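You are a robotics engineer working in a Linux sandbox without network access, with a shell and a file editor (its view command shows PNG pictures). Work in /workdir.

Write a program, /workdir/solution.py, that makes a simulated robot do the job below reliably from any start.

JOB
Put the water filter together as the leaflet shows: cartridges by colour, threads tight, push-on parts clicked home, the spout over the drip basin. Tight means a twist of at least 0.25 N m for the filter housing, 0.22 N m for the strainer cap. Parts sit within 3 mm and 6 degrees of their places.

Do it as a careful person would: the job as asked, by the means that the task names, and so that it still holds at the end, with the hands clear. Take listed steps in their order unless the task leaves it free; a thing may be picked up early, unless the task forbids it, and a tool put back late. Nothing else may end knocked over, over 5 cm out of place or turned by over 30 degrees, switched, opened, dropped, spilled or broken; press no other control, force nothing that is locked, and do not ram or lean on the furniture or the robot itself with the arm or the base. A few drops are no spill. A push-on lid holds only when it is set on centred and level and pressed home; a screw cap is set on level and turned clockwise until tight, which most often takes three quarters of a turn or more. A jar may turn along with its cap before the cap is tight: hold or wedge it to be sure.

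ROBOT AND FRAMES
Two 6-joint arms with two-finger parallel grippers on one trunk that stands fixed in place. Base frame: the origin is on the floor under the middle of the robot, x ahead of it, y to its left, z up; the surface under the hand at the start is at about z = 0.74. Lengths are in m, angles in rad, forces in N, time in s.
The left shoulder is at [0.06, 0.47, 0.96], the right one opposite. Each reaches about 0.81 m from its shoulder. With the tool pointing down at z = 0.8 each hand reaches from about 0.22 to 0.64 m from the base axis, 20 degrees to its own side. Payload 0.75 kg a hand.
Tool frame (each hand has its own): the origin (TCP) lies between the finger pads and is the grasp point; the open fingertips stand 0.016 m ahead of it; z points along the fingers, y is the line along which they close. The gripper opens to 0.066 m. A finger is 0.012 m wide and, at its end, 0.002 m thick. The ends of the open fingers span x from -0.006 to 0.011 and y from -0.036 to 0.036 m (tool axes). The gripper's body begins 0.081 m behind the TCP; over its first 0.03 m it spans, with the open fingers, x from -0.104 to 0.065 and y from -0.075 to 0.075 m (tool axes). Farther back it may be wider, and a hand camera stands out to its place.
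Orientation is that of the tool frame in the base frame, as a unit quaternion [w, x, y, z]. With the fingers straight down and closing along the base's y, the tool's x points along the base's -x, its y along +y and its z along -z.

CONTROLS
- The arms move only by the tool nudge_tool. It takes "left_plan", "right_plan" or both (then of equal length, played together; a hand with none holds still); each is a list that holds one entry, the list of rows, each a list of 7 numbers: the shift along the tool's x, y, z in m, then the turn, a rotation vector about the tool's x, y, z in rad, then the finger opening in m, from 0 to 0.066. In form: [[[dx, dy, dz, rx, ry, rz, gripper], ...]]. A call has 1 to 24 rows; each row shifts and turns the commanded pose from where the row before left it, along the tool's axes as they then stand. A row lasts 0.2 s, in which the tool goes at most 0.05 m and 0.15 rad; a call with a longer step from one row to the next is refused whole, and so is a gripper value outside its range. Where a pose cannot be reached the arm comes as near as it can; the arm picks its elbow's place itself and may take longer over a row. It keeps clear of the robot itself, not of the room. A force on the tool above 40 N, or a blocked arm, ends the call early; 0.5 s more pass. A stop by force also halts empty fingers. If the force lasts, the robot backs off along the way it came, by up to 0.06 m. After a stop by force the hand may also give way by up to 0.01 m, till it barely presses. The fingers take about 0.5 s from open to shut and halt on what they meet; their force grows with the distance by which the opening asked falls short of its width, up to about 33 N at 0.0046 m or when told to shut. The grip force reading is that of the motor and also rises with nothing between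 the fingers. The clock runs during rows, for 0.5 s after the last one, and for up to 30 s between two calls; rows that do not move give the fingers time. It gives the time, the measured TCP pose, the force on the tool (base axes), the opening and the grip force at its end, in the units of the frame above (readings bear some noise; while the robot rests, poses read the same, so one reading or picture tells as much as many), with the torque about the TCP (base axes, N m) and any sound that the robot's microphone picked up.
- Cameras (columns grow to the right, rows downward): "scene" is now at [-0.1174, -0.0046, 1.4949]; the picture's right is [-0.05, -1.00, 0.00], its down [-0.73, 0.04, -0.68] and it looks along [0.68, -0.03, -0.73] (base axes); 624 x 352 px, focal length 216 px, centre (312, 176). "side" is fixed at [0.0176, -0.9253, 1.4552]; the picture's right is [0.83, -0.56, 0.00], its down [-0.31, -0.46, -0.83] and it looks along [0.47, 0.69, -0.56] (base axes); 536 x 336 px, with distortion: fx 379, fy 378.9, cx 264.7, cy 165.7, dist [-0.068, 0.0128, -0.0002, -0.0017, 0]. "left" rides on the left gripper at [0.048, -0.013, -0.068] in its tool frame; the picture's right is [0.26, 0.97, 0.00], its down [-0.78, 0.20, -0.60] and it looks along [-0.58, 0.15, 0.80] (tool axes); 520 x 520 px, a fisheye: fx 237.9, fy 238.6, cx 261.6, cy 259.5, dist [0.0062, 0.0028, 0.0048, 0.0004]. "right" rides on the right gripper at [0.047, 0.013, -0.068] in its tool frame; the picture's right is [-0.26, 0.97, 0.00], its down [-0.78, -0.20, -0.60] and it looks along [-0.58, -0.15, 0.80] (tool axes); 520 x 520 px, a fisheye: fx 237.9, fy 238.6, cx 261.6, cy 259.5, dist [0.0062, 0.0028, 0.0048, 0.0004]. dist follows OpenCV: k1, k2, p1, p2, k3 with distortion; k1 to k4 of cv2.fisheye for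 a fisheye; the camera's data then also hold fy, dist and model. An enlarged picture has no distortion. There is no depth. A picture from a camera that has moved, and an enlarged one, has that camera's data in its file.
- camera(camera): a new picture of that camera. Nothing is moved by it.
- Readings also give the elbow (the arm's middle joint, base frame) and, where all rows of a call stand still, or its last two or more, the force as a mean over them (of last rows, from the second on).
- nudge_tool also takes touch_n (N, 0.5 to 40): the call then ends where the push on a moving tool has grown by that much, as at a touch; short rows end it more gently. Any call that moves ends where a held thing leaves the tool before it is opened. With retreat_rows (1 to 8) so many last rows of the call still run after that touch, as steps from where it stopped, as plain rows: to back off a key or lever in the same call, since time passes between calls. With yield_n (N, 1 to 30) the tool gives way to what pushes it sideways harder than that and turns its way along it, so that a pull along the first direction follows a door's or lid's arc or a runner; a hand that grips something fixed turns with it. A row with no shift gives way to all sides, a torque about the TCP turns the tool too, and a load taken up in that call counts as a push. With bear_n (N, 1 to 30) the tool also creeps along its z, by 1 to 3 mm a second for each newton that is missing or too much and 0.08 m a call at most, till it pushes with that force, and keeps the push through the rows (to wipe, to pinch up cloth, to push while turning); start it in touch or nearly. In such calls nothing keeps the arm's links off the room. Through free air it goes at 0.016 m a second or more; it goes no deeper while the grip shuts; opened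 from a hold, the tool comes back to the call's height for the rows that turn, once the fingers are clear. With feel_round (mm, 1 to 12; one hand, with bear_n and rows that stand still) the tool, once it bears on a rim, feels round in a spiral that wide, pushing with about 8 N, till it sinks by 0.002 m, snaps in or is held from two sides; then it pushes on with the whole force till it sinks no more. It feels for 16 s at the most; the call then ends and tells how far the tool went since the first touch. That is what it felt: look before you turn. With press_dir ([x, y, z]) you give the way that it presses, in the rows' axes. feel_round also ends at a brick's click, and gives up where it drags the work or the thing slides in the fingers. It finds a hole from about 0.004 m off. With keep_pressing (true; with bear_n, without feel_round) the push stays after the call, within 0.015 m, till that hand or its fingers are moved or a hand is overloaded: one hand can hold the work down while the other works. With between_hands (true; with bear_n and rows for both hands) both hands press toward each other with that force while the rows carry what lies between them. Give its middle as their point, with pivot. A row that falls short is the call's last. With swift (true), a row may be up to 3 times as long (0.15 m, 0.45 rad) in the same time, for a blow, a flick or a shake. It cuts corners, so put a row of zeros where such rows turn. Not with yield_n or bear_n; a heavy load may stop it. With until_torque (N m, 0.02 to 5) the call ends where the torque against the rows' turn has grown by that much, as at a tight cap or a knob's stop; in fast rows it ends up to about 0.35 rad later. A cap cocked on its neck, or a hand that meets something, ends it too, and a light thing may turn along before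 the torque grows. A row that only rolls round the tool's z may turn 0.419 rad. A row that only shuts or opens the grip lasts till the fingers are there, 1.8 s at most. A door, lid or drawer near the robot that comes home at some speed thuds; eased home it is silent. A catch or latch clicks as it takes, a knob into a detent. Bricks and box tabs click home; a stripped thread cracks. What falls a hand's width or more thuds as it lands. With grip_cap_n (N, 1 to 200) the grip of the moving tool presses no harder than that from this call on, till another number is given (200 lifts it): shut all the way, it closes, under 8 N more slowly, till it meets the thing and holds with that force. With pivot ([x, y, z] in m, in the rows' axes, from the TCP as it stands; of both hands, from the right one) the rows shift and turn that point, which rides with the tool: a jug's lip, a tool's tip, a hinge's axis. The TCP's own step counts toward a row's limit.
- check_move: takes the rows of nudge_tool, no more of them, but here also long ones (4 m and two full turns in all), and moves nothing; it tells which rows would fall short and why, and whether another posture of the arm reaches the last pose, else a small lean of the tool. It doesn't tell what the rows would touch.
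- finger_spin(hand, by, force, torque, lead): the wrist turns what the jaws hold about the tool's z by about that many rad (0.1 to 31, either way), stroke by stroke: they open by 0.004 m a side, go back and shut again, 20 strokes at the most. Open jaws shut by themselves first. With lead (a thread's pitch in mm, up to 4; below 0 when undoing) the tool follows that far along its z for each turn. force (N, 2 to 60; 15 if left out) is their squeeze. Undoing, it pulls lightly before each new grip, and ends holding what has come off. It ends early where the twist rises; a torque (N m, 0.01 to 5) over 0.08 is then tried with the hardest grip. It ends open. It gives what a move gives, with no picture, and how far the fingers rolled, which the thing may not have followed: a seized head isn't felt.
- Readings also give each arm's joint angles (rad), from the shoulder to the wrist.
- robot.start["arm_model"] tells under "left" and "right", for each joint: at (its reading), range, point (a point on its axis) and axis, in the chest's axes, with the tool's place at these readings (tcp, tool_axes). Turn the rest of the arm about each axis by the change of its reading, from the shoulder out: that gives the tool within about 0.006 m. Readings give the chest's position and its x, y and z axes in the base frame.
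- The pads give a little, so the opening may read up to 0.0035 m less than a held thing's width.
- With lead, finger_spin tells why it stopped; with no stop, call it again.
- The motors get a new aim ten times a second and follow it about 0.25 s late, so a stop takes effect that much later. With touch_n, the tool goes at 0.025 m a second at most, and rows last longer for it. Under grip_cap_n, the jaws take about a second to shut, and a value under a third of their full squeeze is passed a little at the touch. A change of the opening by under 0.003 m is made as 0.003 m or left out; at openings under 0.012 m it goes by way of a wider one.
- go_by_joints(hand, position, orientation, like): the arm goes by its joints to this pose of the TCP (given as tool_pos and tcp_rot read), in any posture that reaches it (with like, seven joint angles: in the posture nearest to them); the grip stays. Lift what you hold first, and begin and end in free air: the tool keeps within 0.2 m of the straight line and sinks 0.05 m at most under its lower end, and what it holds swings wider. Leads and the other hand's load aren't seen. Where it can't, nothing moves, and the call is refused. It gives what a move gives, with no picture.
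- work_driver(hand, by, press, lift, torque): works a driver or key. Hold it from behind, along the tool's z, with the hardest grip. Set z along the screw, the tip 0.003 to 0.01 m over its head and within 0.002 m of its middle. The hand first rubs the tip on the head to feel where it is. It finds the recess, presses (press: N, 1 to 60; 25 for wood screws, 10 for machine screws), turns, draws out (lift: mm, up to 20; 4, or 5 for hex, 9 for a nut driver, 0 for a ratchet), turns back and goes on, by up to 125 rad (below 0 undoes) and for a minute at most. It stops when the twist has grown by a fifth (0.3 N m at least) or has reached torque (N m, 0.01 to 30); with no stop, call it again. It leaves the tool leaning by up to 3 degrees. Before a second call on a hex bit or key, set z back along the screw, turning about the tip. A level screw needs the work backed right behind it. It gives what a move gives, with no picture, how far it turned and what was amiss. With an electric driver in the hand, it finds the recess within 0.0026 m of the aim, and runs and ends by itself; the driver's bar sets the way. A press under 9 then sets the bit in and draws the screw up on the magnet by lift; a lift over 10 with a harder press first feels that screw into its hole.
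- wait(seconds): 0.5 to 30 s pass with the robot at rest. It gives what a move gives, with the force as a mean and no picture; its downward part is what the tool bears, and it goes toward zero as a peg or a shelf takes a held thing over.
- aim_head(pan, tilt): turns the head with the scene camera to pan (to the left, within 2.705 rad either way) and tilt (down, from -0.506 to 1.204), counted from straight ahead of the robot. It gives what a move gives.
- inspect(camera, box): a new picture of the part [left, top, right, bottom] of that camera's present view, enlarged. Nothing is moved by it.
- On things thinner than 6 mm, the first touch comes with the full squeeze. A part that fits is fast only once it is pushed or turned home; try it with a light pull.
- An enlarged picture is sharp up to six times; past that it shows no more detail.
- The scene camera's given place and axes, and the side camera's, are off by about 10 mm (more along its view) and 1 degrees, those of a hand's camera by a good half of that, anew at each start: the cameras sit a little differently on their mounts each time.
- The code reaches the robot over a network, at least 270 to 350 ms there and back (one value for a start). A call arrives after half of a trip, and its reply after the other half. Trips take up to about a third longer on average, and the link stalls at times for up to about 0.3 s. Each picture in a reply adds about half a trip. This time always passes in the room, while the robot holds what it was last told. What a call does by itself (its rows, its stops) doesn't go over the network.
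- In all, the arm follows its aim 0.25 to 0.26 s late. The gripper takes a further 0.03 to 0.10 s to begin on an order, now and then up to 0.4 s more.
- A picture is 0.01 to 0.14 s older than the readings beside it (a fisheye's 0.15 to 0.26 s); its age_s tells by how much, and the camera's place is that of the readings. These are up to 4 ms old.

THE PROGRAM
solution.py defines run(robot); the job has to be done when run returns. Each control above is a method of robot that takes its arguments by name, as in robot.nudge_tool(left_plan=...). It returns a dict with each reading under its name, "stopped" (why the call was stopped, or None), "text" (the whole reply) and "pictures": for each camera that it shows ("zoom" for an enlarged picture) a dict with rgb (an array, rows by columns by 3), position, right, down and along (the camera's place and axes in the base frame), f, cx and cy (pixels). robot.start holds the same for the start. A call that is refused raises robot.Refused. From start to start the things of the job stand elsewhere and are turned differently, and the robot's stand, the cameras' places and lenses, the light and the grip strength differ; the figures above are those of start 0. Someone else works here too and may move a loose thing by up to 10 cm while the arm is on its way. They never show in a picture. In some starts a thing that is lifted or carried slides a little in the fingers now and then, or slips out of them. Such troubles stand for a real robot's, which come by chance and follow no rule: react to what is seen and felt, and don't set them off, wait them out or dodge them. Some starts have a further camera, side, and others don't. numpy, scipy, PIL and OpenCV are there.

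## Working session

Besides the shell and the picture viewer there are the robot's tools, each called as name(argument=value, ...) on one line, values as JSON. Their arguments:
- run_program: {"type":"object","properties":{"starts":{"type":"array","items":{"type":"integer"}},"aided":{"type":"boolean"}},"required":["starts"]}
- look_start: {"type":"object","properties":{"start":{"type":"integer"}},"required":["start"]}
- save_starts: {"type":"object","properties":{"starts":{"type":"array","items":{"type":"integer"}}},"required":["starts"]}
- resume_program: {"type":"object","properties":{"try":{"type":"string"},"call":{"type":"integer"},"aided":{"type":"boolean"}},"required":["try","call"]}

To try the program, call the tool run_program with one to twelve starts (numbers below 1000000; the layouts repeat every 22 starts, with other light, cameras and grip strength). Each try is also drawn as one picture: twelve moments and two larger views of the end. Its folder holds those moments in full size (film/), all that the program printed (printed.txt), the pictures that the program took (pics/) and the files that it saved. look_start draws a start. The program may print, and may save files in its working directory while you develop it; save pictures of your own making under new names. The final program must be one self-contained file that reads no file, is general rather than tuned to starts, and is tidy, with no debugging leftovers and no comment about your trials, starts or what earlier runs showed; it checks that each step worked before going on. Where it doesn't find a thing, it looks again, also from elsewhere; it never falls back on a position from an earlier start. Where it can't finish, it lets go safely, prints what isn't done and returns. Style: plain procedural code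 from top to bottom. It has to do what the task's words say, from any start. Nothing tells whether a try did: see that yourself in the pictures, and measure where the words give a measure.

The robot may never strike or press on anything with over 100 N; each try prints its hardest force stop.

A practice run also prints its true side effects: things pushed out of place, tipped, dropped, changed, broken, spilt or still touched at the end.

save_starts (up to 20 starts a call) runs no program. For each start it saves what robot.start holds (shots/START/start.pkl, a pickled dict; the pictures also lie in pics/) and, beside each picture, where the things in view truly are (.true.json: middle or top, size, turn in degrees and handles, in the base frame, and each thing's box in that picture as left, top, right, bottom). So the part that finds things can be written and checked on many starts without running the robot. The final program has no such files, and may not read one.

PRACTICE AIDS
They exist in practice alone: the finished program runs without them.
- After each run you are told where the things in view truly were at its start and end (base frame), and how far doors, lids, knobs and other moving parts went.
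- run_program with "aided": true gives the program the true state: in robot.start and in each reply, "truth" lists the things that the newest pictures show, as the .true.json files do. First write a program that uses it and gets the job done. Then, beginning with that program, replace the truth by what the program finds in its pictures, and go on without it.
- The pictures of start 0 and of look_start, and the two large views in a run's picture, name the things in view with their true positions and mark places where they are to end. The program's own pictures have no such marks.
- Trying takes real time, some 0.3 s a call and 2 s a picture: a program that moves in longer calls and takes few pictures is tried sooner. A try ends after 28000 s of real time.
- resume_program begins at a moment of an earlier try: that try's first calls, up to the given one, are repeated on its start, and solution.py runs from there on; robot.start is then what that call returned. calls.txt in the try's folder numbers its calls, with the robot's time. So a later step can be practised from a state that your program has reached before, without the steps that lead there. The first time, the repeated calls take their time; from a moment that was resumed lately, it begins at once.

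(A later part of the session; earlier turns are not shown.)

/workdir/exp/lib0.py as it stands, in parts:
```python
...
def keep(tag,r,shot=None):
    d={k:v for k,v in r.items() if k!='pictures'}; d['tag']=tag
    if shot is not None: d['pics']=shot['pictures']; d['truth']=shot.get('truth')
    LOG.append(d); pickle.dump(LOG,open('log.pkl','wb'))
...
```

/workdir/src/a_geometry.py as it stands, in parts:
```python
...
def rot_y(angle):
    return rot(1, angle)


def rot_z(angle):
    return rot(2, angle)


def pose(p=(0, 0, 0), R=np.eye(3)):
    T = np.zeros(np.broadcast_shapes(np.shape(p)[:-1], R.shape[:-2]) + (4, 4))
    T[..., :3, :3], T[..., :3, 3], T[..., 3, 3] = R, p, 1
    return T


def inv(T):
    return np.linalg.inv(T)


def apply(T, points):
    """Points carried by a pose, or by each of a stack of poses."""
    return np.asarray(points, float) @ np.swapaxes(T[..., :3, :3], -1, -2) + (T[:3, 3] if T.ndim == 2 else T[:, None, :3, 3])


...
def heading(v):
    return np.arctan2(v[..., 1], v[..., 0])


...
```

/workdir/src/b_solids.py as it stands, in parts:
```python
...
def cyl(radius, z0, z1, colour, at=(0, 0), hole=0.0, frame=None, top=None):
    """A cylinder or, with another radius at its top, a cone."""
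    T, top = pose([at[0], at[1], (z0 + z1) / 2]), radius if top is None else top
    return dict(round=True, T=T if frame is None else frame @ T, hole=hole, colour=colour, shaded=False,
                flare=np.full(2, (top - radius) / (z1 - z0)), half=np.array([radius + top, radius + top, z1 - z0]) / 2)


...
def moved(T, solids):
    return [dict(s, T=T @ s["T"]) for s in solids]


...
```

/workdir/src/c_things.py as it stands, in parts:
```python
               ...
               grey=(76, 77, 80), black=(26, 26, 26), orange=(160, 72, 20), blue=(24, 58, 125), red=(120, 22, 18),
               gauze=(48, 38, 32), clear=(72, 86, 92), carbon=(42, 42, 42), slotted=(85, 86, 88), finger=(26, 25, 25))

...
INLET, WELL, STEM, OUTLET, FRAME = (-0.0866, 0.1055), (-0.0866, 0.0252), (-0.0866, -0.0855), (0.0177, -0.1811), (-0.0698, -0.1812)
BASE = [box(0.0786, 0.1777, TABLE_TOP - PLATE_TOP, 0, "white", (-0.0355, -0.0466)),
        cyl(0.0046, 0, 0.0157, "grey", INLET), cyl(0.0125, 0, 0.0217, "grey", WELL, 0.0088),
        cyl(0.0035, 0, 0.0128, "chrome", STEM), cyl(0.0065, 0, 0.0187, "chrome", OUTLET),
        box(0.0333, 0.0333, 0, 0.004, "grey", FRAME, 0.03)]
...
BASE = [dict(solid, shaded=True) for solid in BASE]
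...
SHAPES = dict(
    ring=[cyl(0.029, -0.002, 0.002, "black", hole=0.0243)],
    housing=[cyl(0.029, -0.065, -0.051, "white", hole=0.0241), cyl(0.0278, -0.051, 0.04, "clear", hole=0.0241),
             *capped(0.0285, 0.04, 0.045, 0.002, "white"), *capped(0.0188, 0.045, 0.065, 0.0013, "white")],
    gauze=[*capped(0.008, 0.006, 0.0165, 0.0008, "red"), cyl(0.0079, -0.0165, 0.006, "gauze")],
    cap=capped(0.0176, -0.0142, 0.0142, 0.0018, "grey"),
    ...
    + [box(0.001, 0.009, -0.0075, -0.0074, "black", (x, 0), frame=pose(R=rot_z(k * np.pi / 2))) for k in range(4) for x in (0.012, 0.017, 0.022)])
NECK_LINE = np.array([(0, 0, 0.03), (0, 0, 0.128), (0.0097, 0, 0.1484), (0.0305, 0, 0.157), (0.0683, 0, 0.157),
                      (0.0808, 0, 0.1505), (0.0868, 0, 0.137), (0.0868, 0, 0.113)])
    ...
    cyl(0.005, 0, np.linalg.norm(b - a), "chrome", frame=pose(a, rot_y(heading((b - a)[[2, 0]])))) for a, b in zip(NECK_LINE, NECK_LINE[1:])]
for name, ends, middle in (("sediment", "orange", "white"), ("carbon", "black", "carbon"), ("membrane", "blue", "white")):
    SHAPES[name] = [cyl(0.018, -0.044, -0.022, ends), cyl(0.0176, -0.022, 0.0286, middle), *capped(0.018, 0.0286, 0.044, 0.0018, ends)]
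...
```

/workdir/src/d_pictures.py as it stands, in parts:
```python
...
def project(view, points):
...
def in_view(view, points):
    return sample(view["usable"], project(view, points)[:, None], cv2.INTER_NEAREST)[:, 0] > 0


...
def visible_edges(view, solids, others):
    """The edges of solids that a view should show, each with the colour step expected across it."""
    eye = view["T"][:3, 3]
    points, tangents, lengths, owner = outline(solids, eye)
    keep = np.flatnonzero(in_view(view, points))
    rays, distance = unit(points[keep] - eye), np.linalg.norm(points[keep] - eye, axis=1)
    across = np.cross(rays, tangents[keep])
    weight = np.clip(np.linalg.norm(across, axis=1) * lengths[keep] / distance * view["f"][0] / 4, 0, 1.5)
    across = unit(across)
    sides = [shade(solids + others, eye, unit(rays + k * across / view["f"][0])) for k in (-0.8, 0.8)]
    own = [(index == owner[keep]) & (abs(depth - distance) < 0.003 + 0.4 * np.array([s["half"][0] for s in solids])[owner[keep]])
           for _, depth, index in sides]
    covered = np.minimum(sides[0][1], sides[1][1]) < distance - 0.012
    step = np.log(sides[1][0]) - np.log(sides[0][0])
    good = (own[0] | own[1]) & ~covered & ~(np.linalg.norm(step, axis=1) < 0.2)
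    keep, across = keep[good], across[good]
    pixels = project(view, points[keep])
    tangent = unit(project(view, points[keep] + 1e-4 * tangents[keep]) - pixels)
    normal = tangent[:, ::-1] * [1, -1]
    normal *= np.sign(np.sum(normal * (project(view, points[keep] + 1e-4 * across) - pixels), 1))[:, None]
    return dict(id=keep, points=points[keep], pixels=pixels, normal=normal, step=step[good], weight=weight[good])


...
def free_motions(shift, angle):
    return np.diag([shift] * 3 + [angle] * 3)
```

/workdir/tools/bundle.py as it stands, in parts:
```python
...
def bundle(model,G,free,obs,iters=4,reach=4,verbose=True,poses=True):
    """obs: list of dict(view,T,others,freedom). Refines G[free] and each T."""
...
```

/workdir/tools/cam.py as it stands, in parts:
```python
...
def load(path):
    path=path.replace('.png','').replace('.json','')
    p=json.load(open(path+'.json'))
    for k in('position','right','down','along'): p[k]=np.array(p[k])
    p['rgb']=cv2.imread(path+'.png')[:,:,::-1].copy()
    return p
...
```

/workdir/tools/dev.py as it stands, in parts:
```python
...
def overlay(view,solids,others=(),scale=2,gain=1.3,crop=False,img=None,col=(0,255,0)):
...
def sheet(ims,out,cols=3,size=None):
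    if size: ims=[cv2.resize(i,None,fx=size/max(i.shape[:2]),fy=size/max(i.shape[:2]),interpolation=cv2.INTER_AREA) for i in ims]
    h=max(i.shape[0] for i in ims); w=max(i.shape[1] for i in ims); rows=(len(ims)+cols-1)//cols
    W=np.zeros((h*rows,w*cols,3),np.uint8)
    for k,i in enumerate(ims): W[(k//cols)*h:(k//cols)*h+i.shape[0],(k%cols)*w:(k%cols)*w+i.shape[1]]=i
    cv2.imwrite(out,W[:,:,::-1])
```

View /workdir/view/a.png

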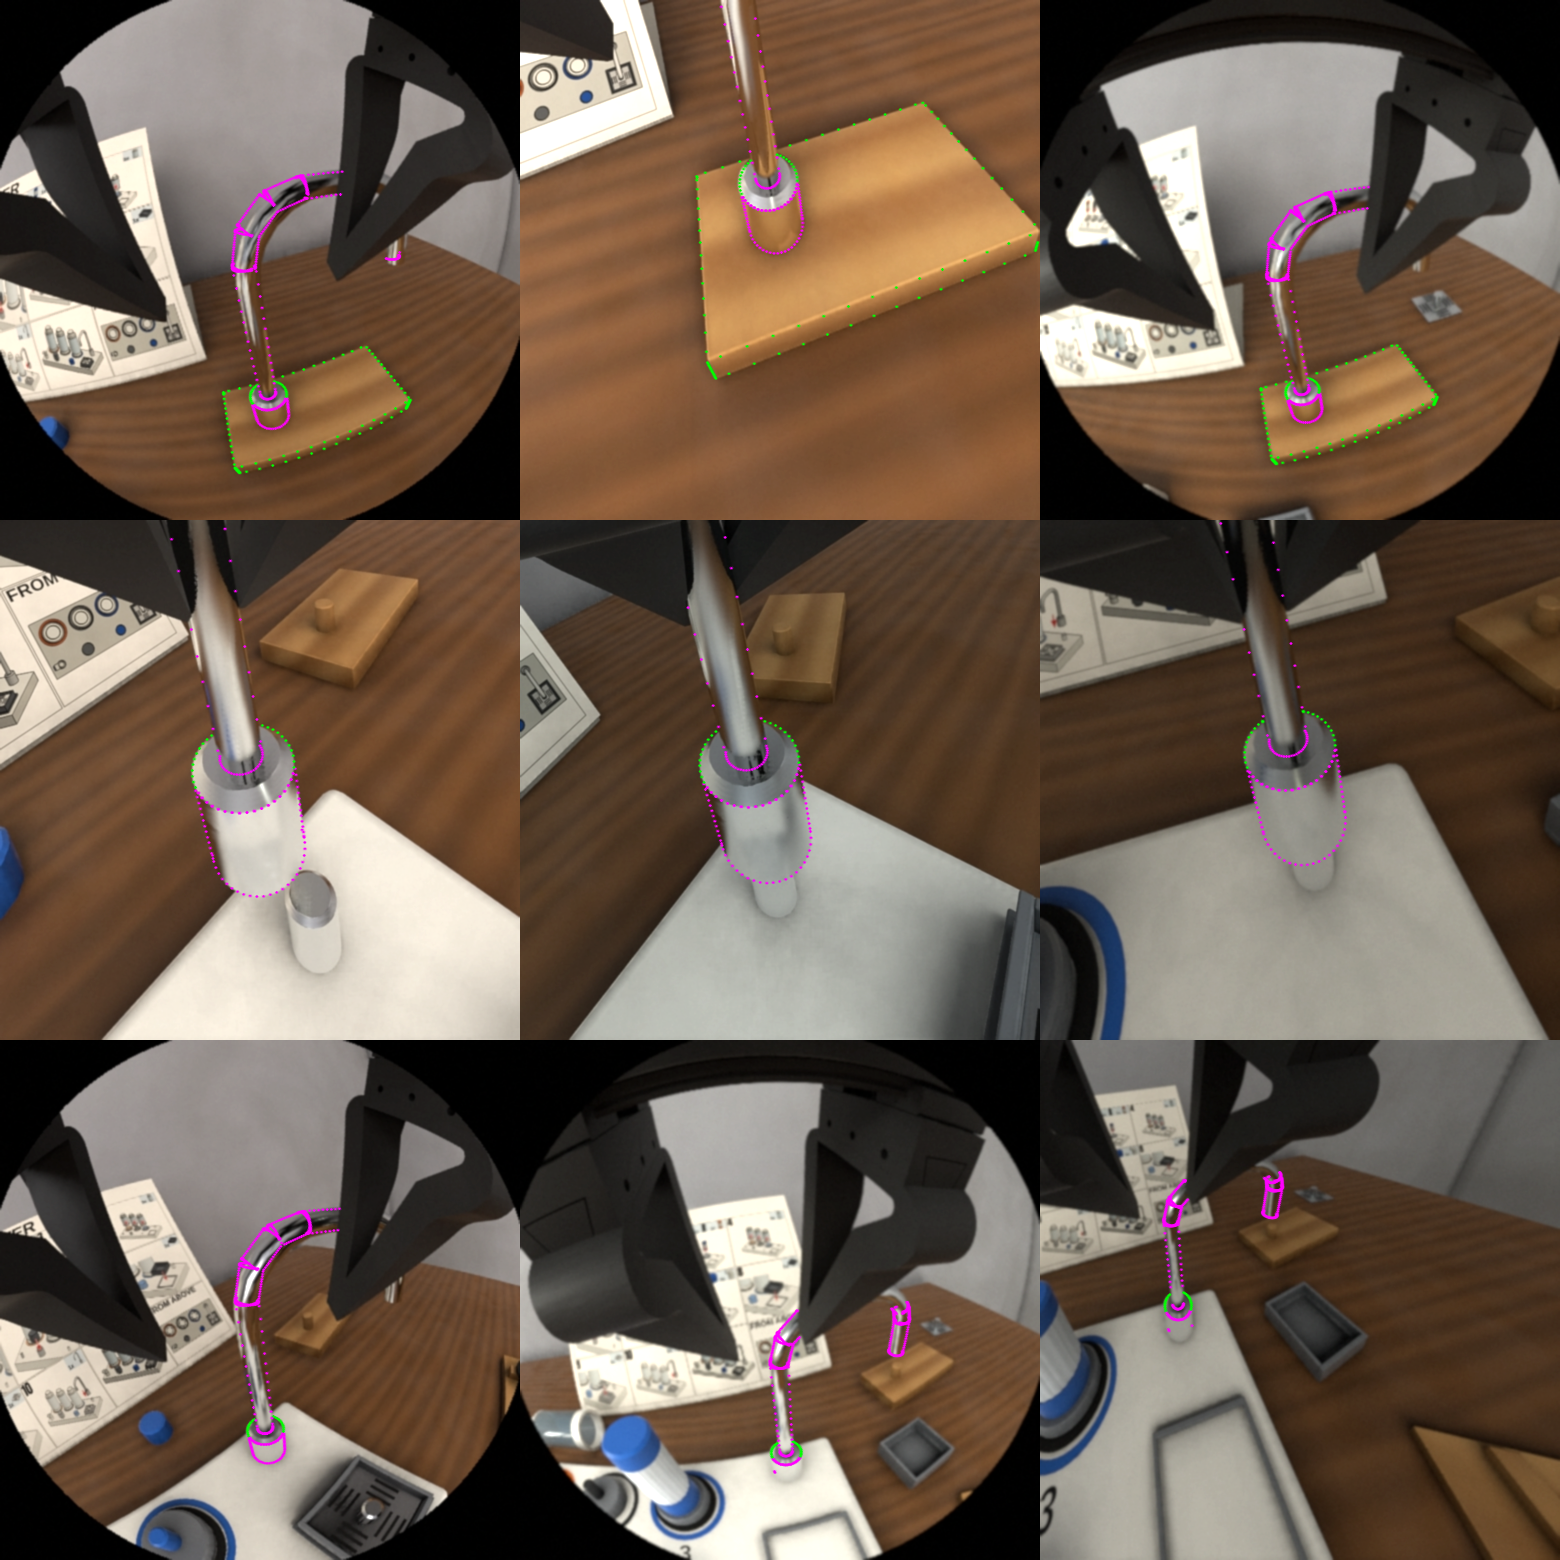

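```bash
cd /workdir; python3 - <<'E'
import re
p='src/c_things.py'; s=open(p).read()
s=s.replace('''slotted=(85, 86, 88), finger=(26, 25, 25))''','''slotted=(85, 86, 88), finger=(26, 25, 25),
               steel=(112, 112, 116))''')
a=s.index('NECK_LINE = np.array'); b=s.index('for name, ends, middle')
s=s[:a]+'''NECK_LINE = np.array([(0, 0, 0.0316), (0, 0, 0.1267), (0.0042, 0, 0.1422), (0.0155, 0, 0.1535), (0.031, 0, 0.1577), (0.0663, 0, 0.1577),
                      (0.0756, 0, 0.1552), (0.0823, 0, 0.1484), (0.0848, 0, 0.1392), (0.0848, 0, 0.1137)])
SHAPES["spout"] = [cyl(0.0125, 0, 0.0291, "chrome", hole=0.006), cyl(0.0125, 0.0291, 0.0316, "steel", top=0.01)] + [
    cyl(0.0053, 0, np.linalg.norm(b - a), "chrome", frame=pose(a, rot_y(heading((b - a)[[2, 0]])))) for a, b in zip(NECK_LINE, NECK_LINE[1:])]
'''+s[b:]
s=s.replace('''cyl(0.0035, 0, 0.0128, "chrome", STEM), cyl(0.0065, 0, 0.0187, "chrome", OUTLET),''','''cyl(0.0035, 0, 0.0118, "chrome", STEM), cyl(0.0035, 0.0118, 0.0128, "steel", STEM, top=0.0025),
        cyl(0.0065, 0, 0.017, "chrome", OUTLET), cyl(0.0065, 0.017, 0.0187, "steel", OUTLET, top=0.005),''')
open(p,'w').write(s)
p='src/d_pictures.py'; s=open(p).read()
s=s.replace('''    good = (own[0] | own[1]) & ~covered & ~(np.linalg.norm(step, axis=1) < 0.2)''','''    mirrors = np.array([s["colour"] == "chrome" for s in solids + others] + [False])
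    good = (own[0] | own[1]) & ~covered & ~(np.linalg.norm(step, axis=1) < 0.2) & ~(mirrors[sides[0][2]] & mirrors[sides[1][2]])''')
open(p,'w').write(s)
E
python3 - <<'E'
exec(open('/workdir/tools/dev.py').read())
ims=[]
for s in (44,45,46,47,48,50,51,52,53):
    k=pickle.load(open(f'runs/010_start{s}/keep.pkl','rb'))
    im=np.uint8(np.clip(np.float32(k['lens']['image'])*1.3,0,255))[40:260,140:490]
    ims.append(cv2.resize(im,None,fx=1.5,fy=1.5,interpolation=cv2.INTER_CUBIC))
sheet(ims,'view/a.png',3)
E
cat tools/refine.py
```

```text
exec(open('/workdir/tools/bundle.py').read())
def obs_of(specs,ref):
    out=[]
    for a in specs:
        run,k,vi=a.split(':'); F=pickle.load(open(f'/workdir/runs/{run.replace("_","_start")}/fits.pkl','rb'))[int(k)]
        v=F['views'][int(vi)]; v=dict(v,image=np.float32(v['image']))
        if v['f'][0]>620:
            k=600/v['f'][0]; im=cv2.resize(v['image'],None,fx=k,fy=k,interpolation=cv2.INTER_AREA); k=im.shape[0]/v['image'].shape[0]
            u=np.zeros(im.shape[:2],np.uint8); u[2:-2,2:-2]=1
            v=dict(v,image=cv2.GaussianBlur(im,(0,0),0.5),f=v['f']*k,c=(v['c']+0.5)*k-0.5,usable=u)
        T=F['result'][0]@F['solids'][0]['T']@pose([0,0,-ref])
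        others=[dict(s,shaded=False) for s in F['others']]; others[0]=box(0.4,0.85,0.6,0.72,'table',(0.6,0))
        out.append(dict(view=v,T=T,others=others,freedom=free_motions(0.003,0.04)))
    return out
def go(model,G,free,specs,ref,ims):
    obs=obs_of(specs,ref)
    for o in obs: o['T']=fit([o['view']],moved(o['T'],model(G)),o['others'],o['T'][:3,3],o['freedom'],12)[0]@o['T']
    bundle(model,G,free,obs,iters=6,reach=6,verbose=False); print(model.__name__,{k:round(float(x),4) for k,x in G.items()},[round(o['share'],2) for o in obs])
    for o in obs[:2]: ims.append(overlay(o['view'],moved(o['T'],model(G)),o['others'],scale=2,crop=True)[::-1,::-1])
```

View /workdir/view/a.png

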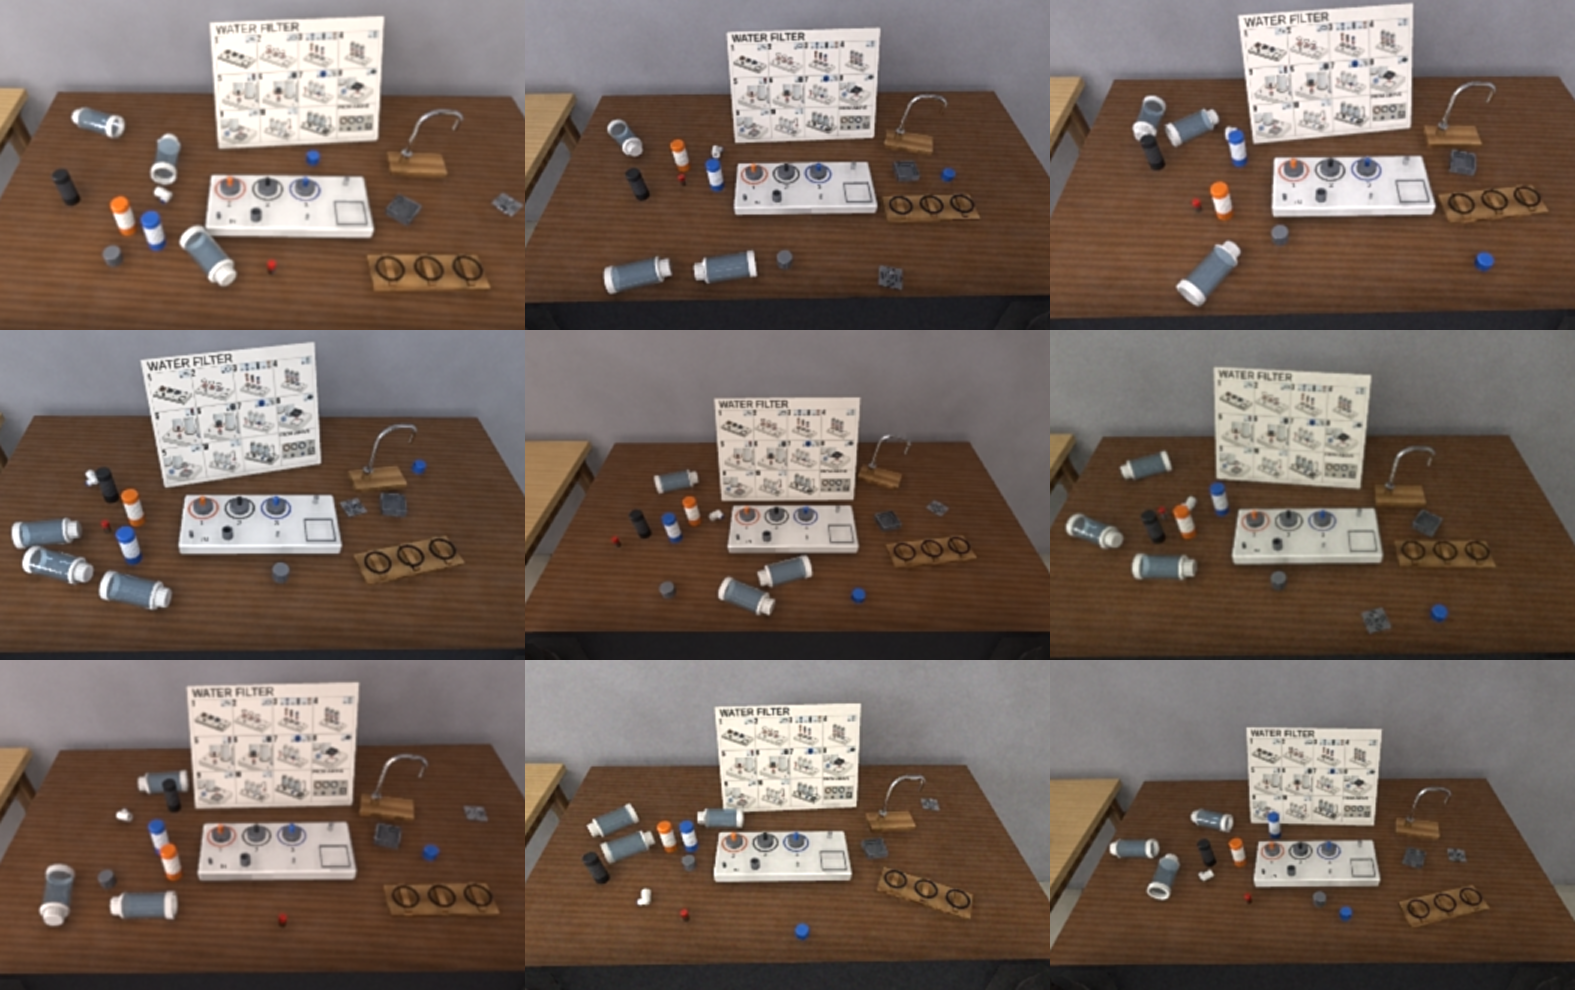

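```bash
cd /workdir; python3 - <<'E'
exec(open('/workdir/tools/dev.py').read())
for s,px in ((44,[(210,22),(384,16),(379,141),(218,147)]),(47,[(141,30),(315,12),(320,133),(166,156)]),(50,[(164,37),(321,45),(311,158),(166,149)])):
    v=pickle.load(open(f'runs/010_start{s}/keep.pkl','rb'))['lens']; px=(np.array(px)+0.5)/1.5-0.5+[140,40]
    def res(u):
        x,y,yaw,lean,w,h=u; T=pose([x,y,0.734+0.003],rot_z(yaw)@rot_y(lean))
        return (project(v,apply(T,[(0,w,h),(0,-w,h),(0,-w,0),(0,w,0)]))-px).ravel()
    r=least_squares(res,[0.75,0,0,0.3,0.2,0.3]); print(r.x,np.abs(r.fun).max())
E
cat > tools/stubfit.py <<'E'
exec(open('/workdir/tools/bundle.py').read())
obs=[]
for s in (0,1,2,3,8):
    F=pickle.load(open(f'runs/016_start{s}/fits.pkl','rb'))
    for k,f in enumerate(F):
        if len(f['solids'])<15 or f['result'][1]<0.6: continue
        T=f['result'][0]@f['solids'][0]['T']@inv(BASE[0]['T'])
        for v in f['views']:
            P=apply(T,[(*OUTLET,0.018),(*STEM,0.012)]); d=np.linalg.norm(P-v['T'][:3,3],axis=1)
            if (in_view(v,P)&(d<0.16)).any(): obs.append(dict(view=dict(v,image=np.float32(v['image'])),T=T,others=f['others'],freedom=free_motions(0.001,0.004),tag=(s,k)))
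print(len(obs)); obs=obs[::max(1,len(obs)//50)]
def model(g):
    o=(g['ox'],g['oy']); t=(g['tx'],g['ty'])
    new=[cyl(g['tr'],0,g['th']-g['tb'],'chrome',t),cyl(g['tr'],g['th']-g['tb'],g['th'],'steel',t,top=g['tr']-g['tb']),cyl(g['or'],0,g['oh']-g['ob'],'chrome',o),cyl(g['or'],g['oh']-g['ob'],g['oh'],'steel',o,top=g['or']-g['ob'])]
    return BASE[:3]+new+BASE[7:]
G={'ox':OUTLET[0],'oy':OUTLET[1],'tx':STEM[0],'ty':STEM[1],'tr':0.0035,'th':0.0128,'tb':0.001,'or':0.0065,'oh':0.0187,'ob':0.0016}
bundle(model,G,list(G),obs,iters=5,reach=5)
ims=[]
for o in [o for o in obs if o['view']['fisheye'] is None][::2][:12]:
    v=o['view']
    for P in apply(o['T'],[(*OUTLET,0.012),(*STEM,0.008)]):
        c=project(v,P).astype(int)
        if c.min()>50 and c.max()<470: ims.append(overlay(v,moved(o['T'],model(G)),o['others'],scale=2.5)[int((c[1]-50)*2.5):int((c[1]+50)*2.5),int((c[0]-50)*2.5):int((c[0]+50)*2.5)][::-1,::-1])
sheet(ims[:12],'view/a.png',6)
E
python3 tools/stubfit.py
```

```text
[ 0.7235 -0.109   0.0672  0.5853  0.2146  0.3067] 0.315829913665425
[0.7241 0.0332 0.238  0.4797 0.2093 0.3016] 0.29959843853848156
[ 0.7102  0.0565 -0.0946  0.5649  0.2137  0.3057] 0.2531885973335761
67
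rms 1.2000686366779416 max step mm 1.0549525990101185
rms 0.8588790645260018 max step mm 0.25785903129373094
rms 0.6968265002791206 max step mm 0.06257627587010602
rms 0.5762483231985271 max step mm 0.13935451744614594
rms 0.5210265856486374 max step mm 0.0876855211414867
{'ox': 0.01787, 'oy': -0.18094, 'tx': -0.08657, 'ty': -0.08558, 'tr': 0.00357, 'th': 0.01243, 'tb': -5e-05, 'or': 0.00673, 'oh': 0.01985, 'ob': 0.00089}
```

View /workdir/view/a.png

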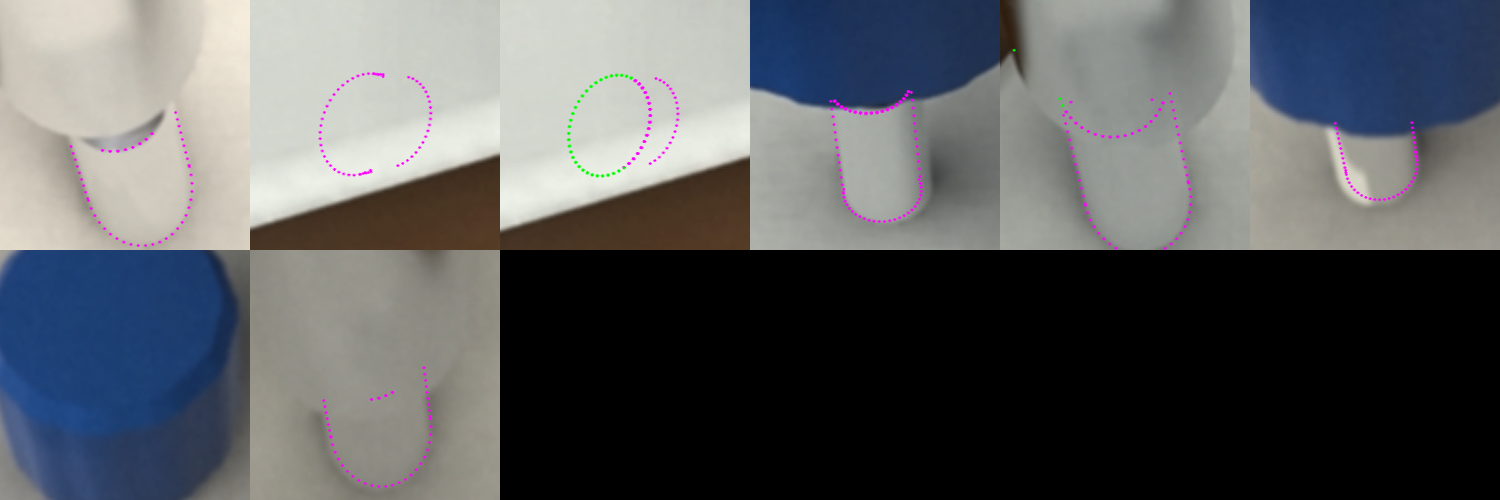

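```bash
cd /workdir; sed -i "s/if len(f\['solids'\])<15 or/if f['solids'][0]['colour']!='white' or len(f['solids'])<15 or/; s/(d<0.16)/(d<0.2)/; s/'tr':0.0035,'th':0.0128,'tb':0.001/'tr':0.0042,'th':0.0135,'tb':0.0012/; s/'oh':0.0187/'oh':0.0198/; s/\[::2\]\[:12\]/[:40]/; s/ims\[:12\]/ims[::max(1,len(ims)\/\/18)][:18]/" tools/stubfit.py; python3 tools/stubfit.py
```

```text
76
rms 0.742120507708068 max step mm 0.35297075412375956
rms 0.5342481212993702 max step mm 0.08634072733332708
rms 0.444020782175553 max step mm 0.10086332741308225
rms 0.39075820796047794 max step mm 0.0895361851816885
rms 0.3519127497232644 max step mm 0.039838168112706365
{'ox': 0.01791, 'oy': -0.18103, 'tx': -0.08671, 'ty': -0.08546, 'tr': 0.00395, 'th': 0.01393, 'tb': 0.00097, 'or': 0.00675, 'oh': 0.02002, 'ob': 0.00117}
```

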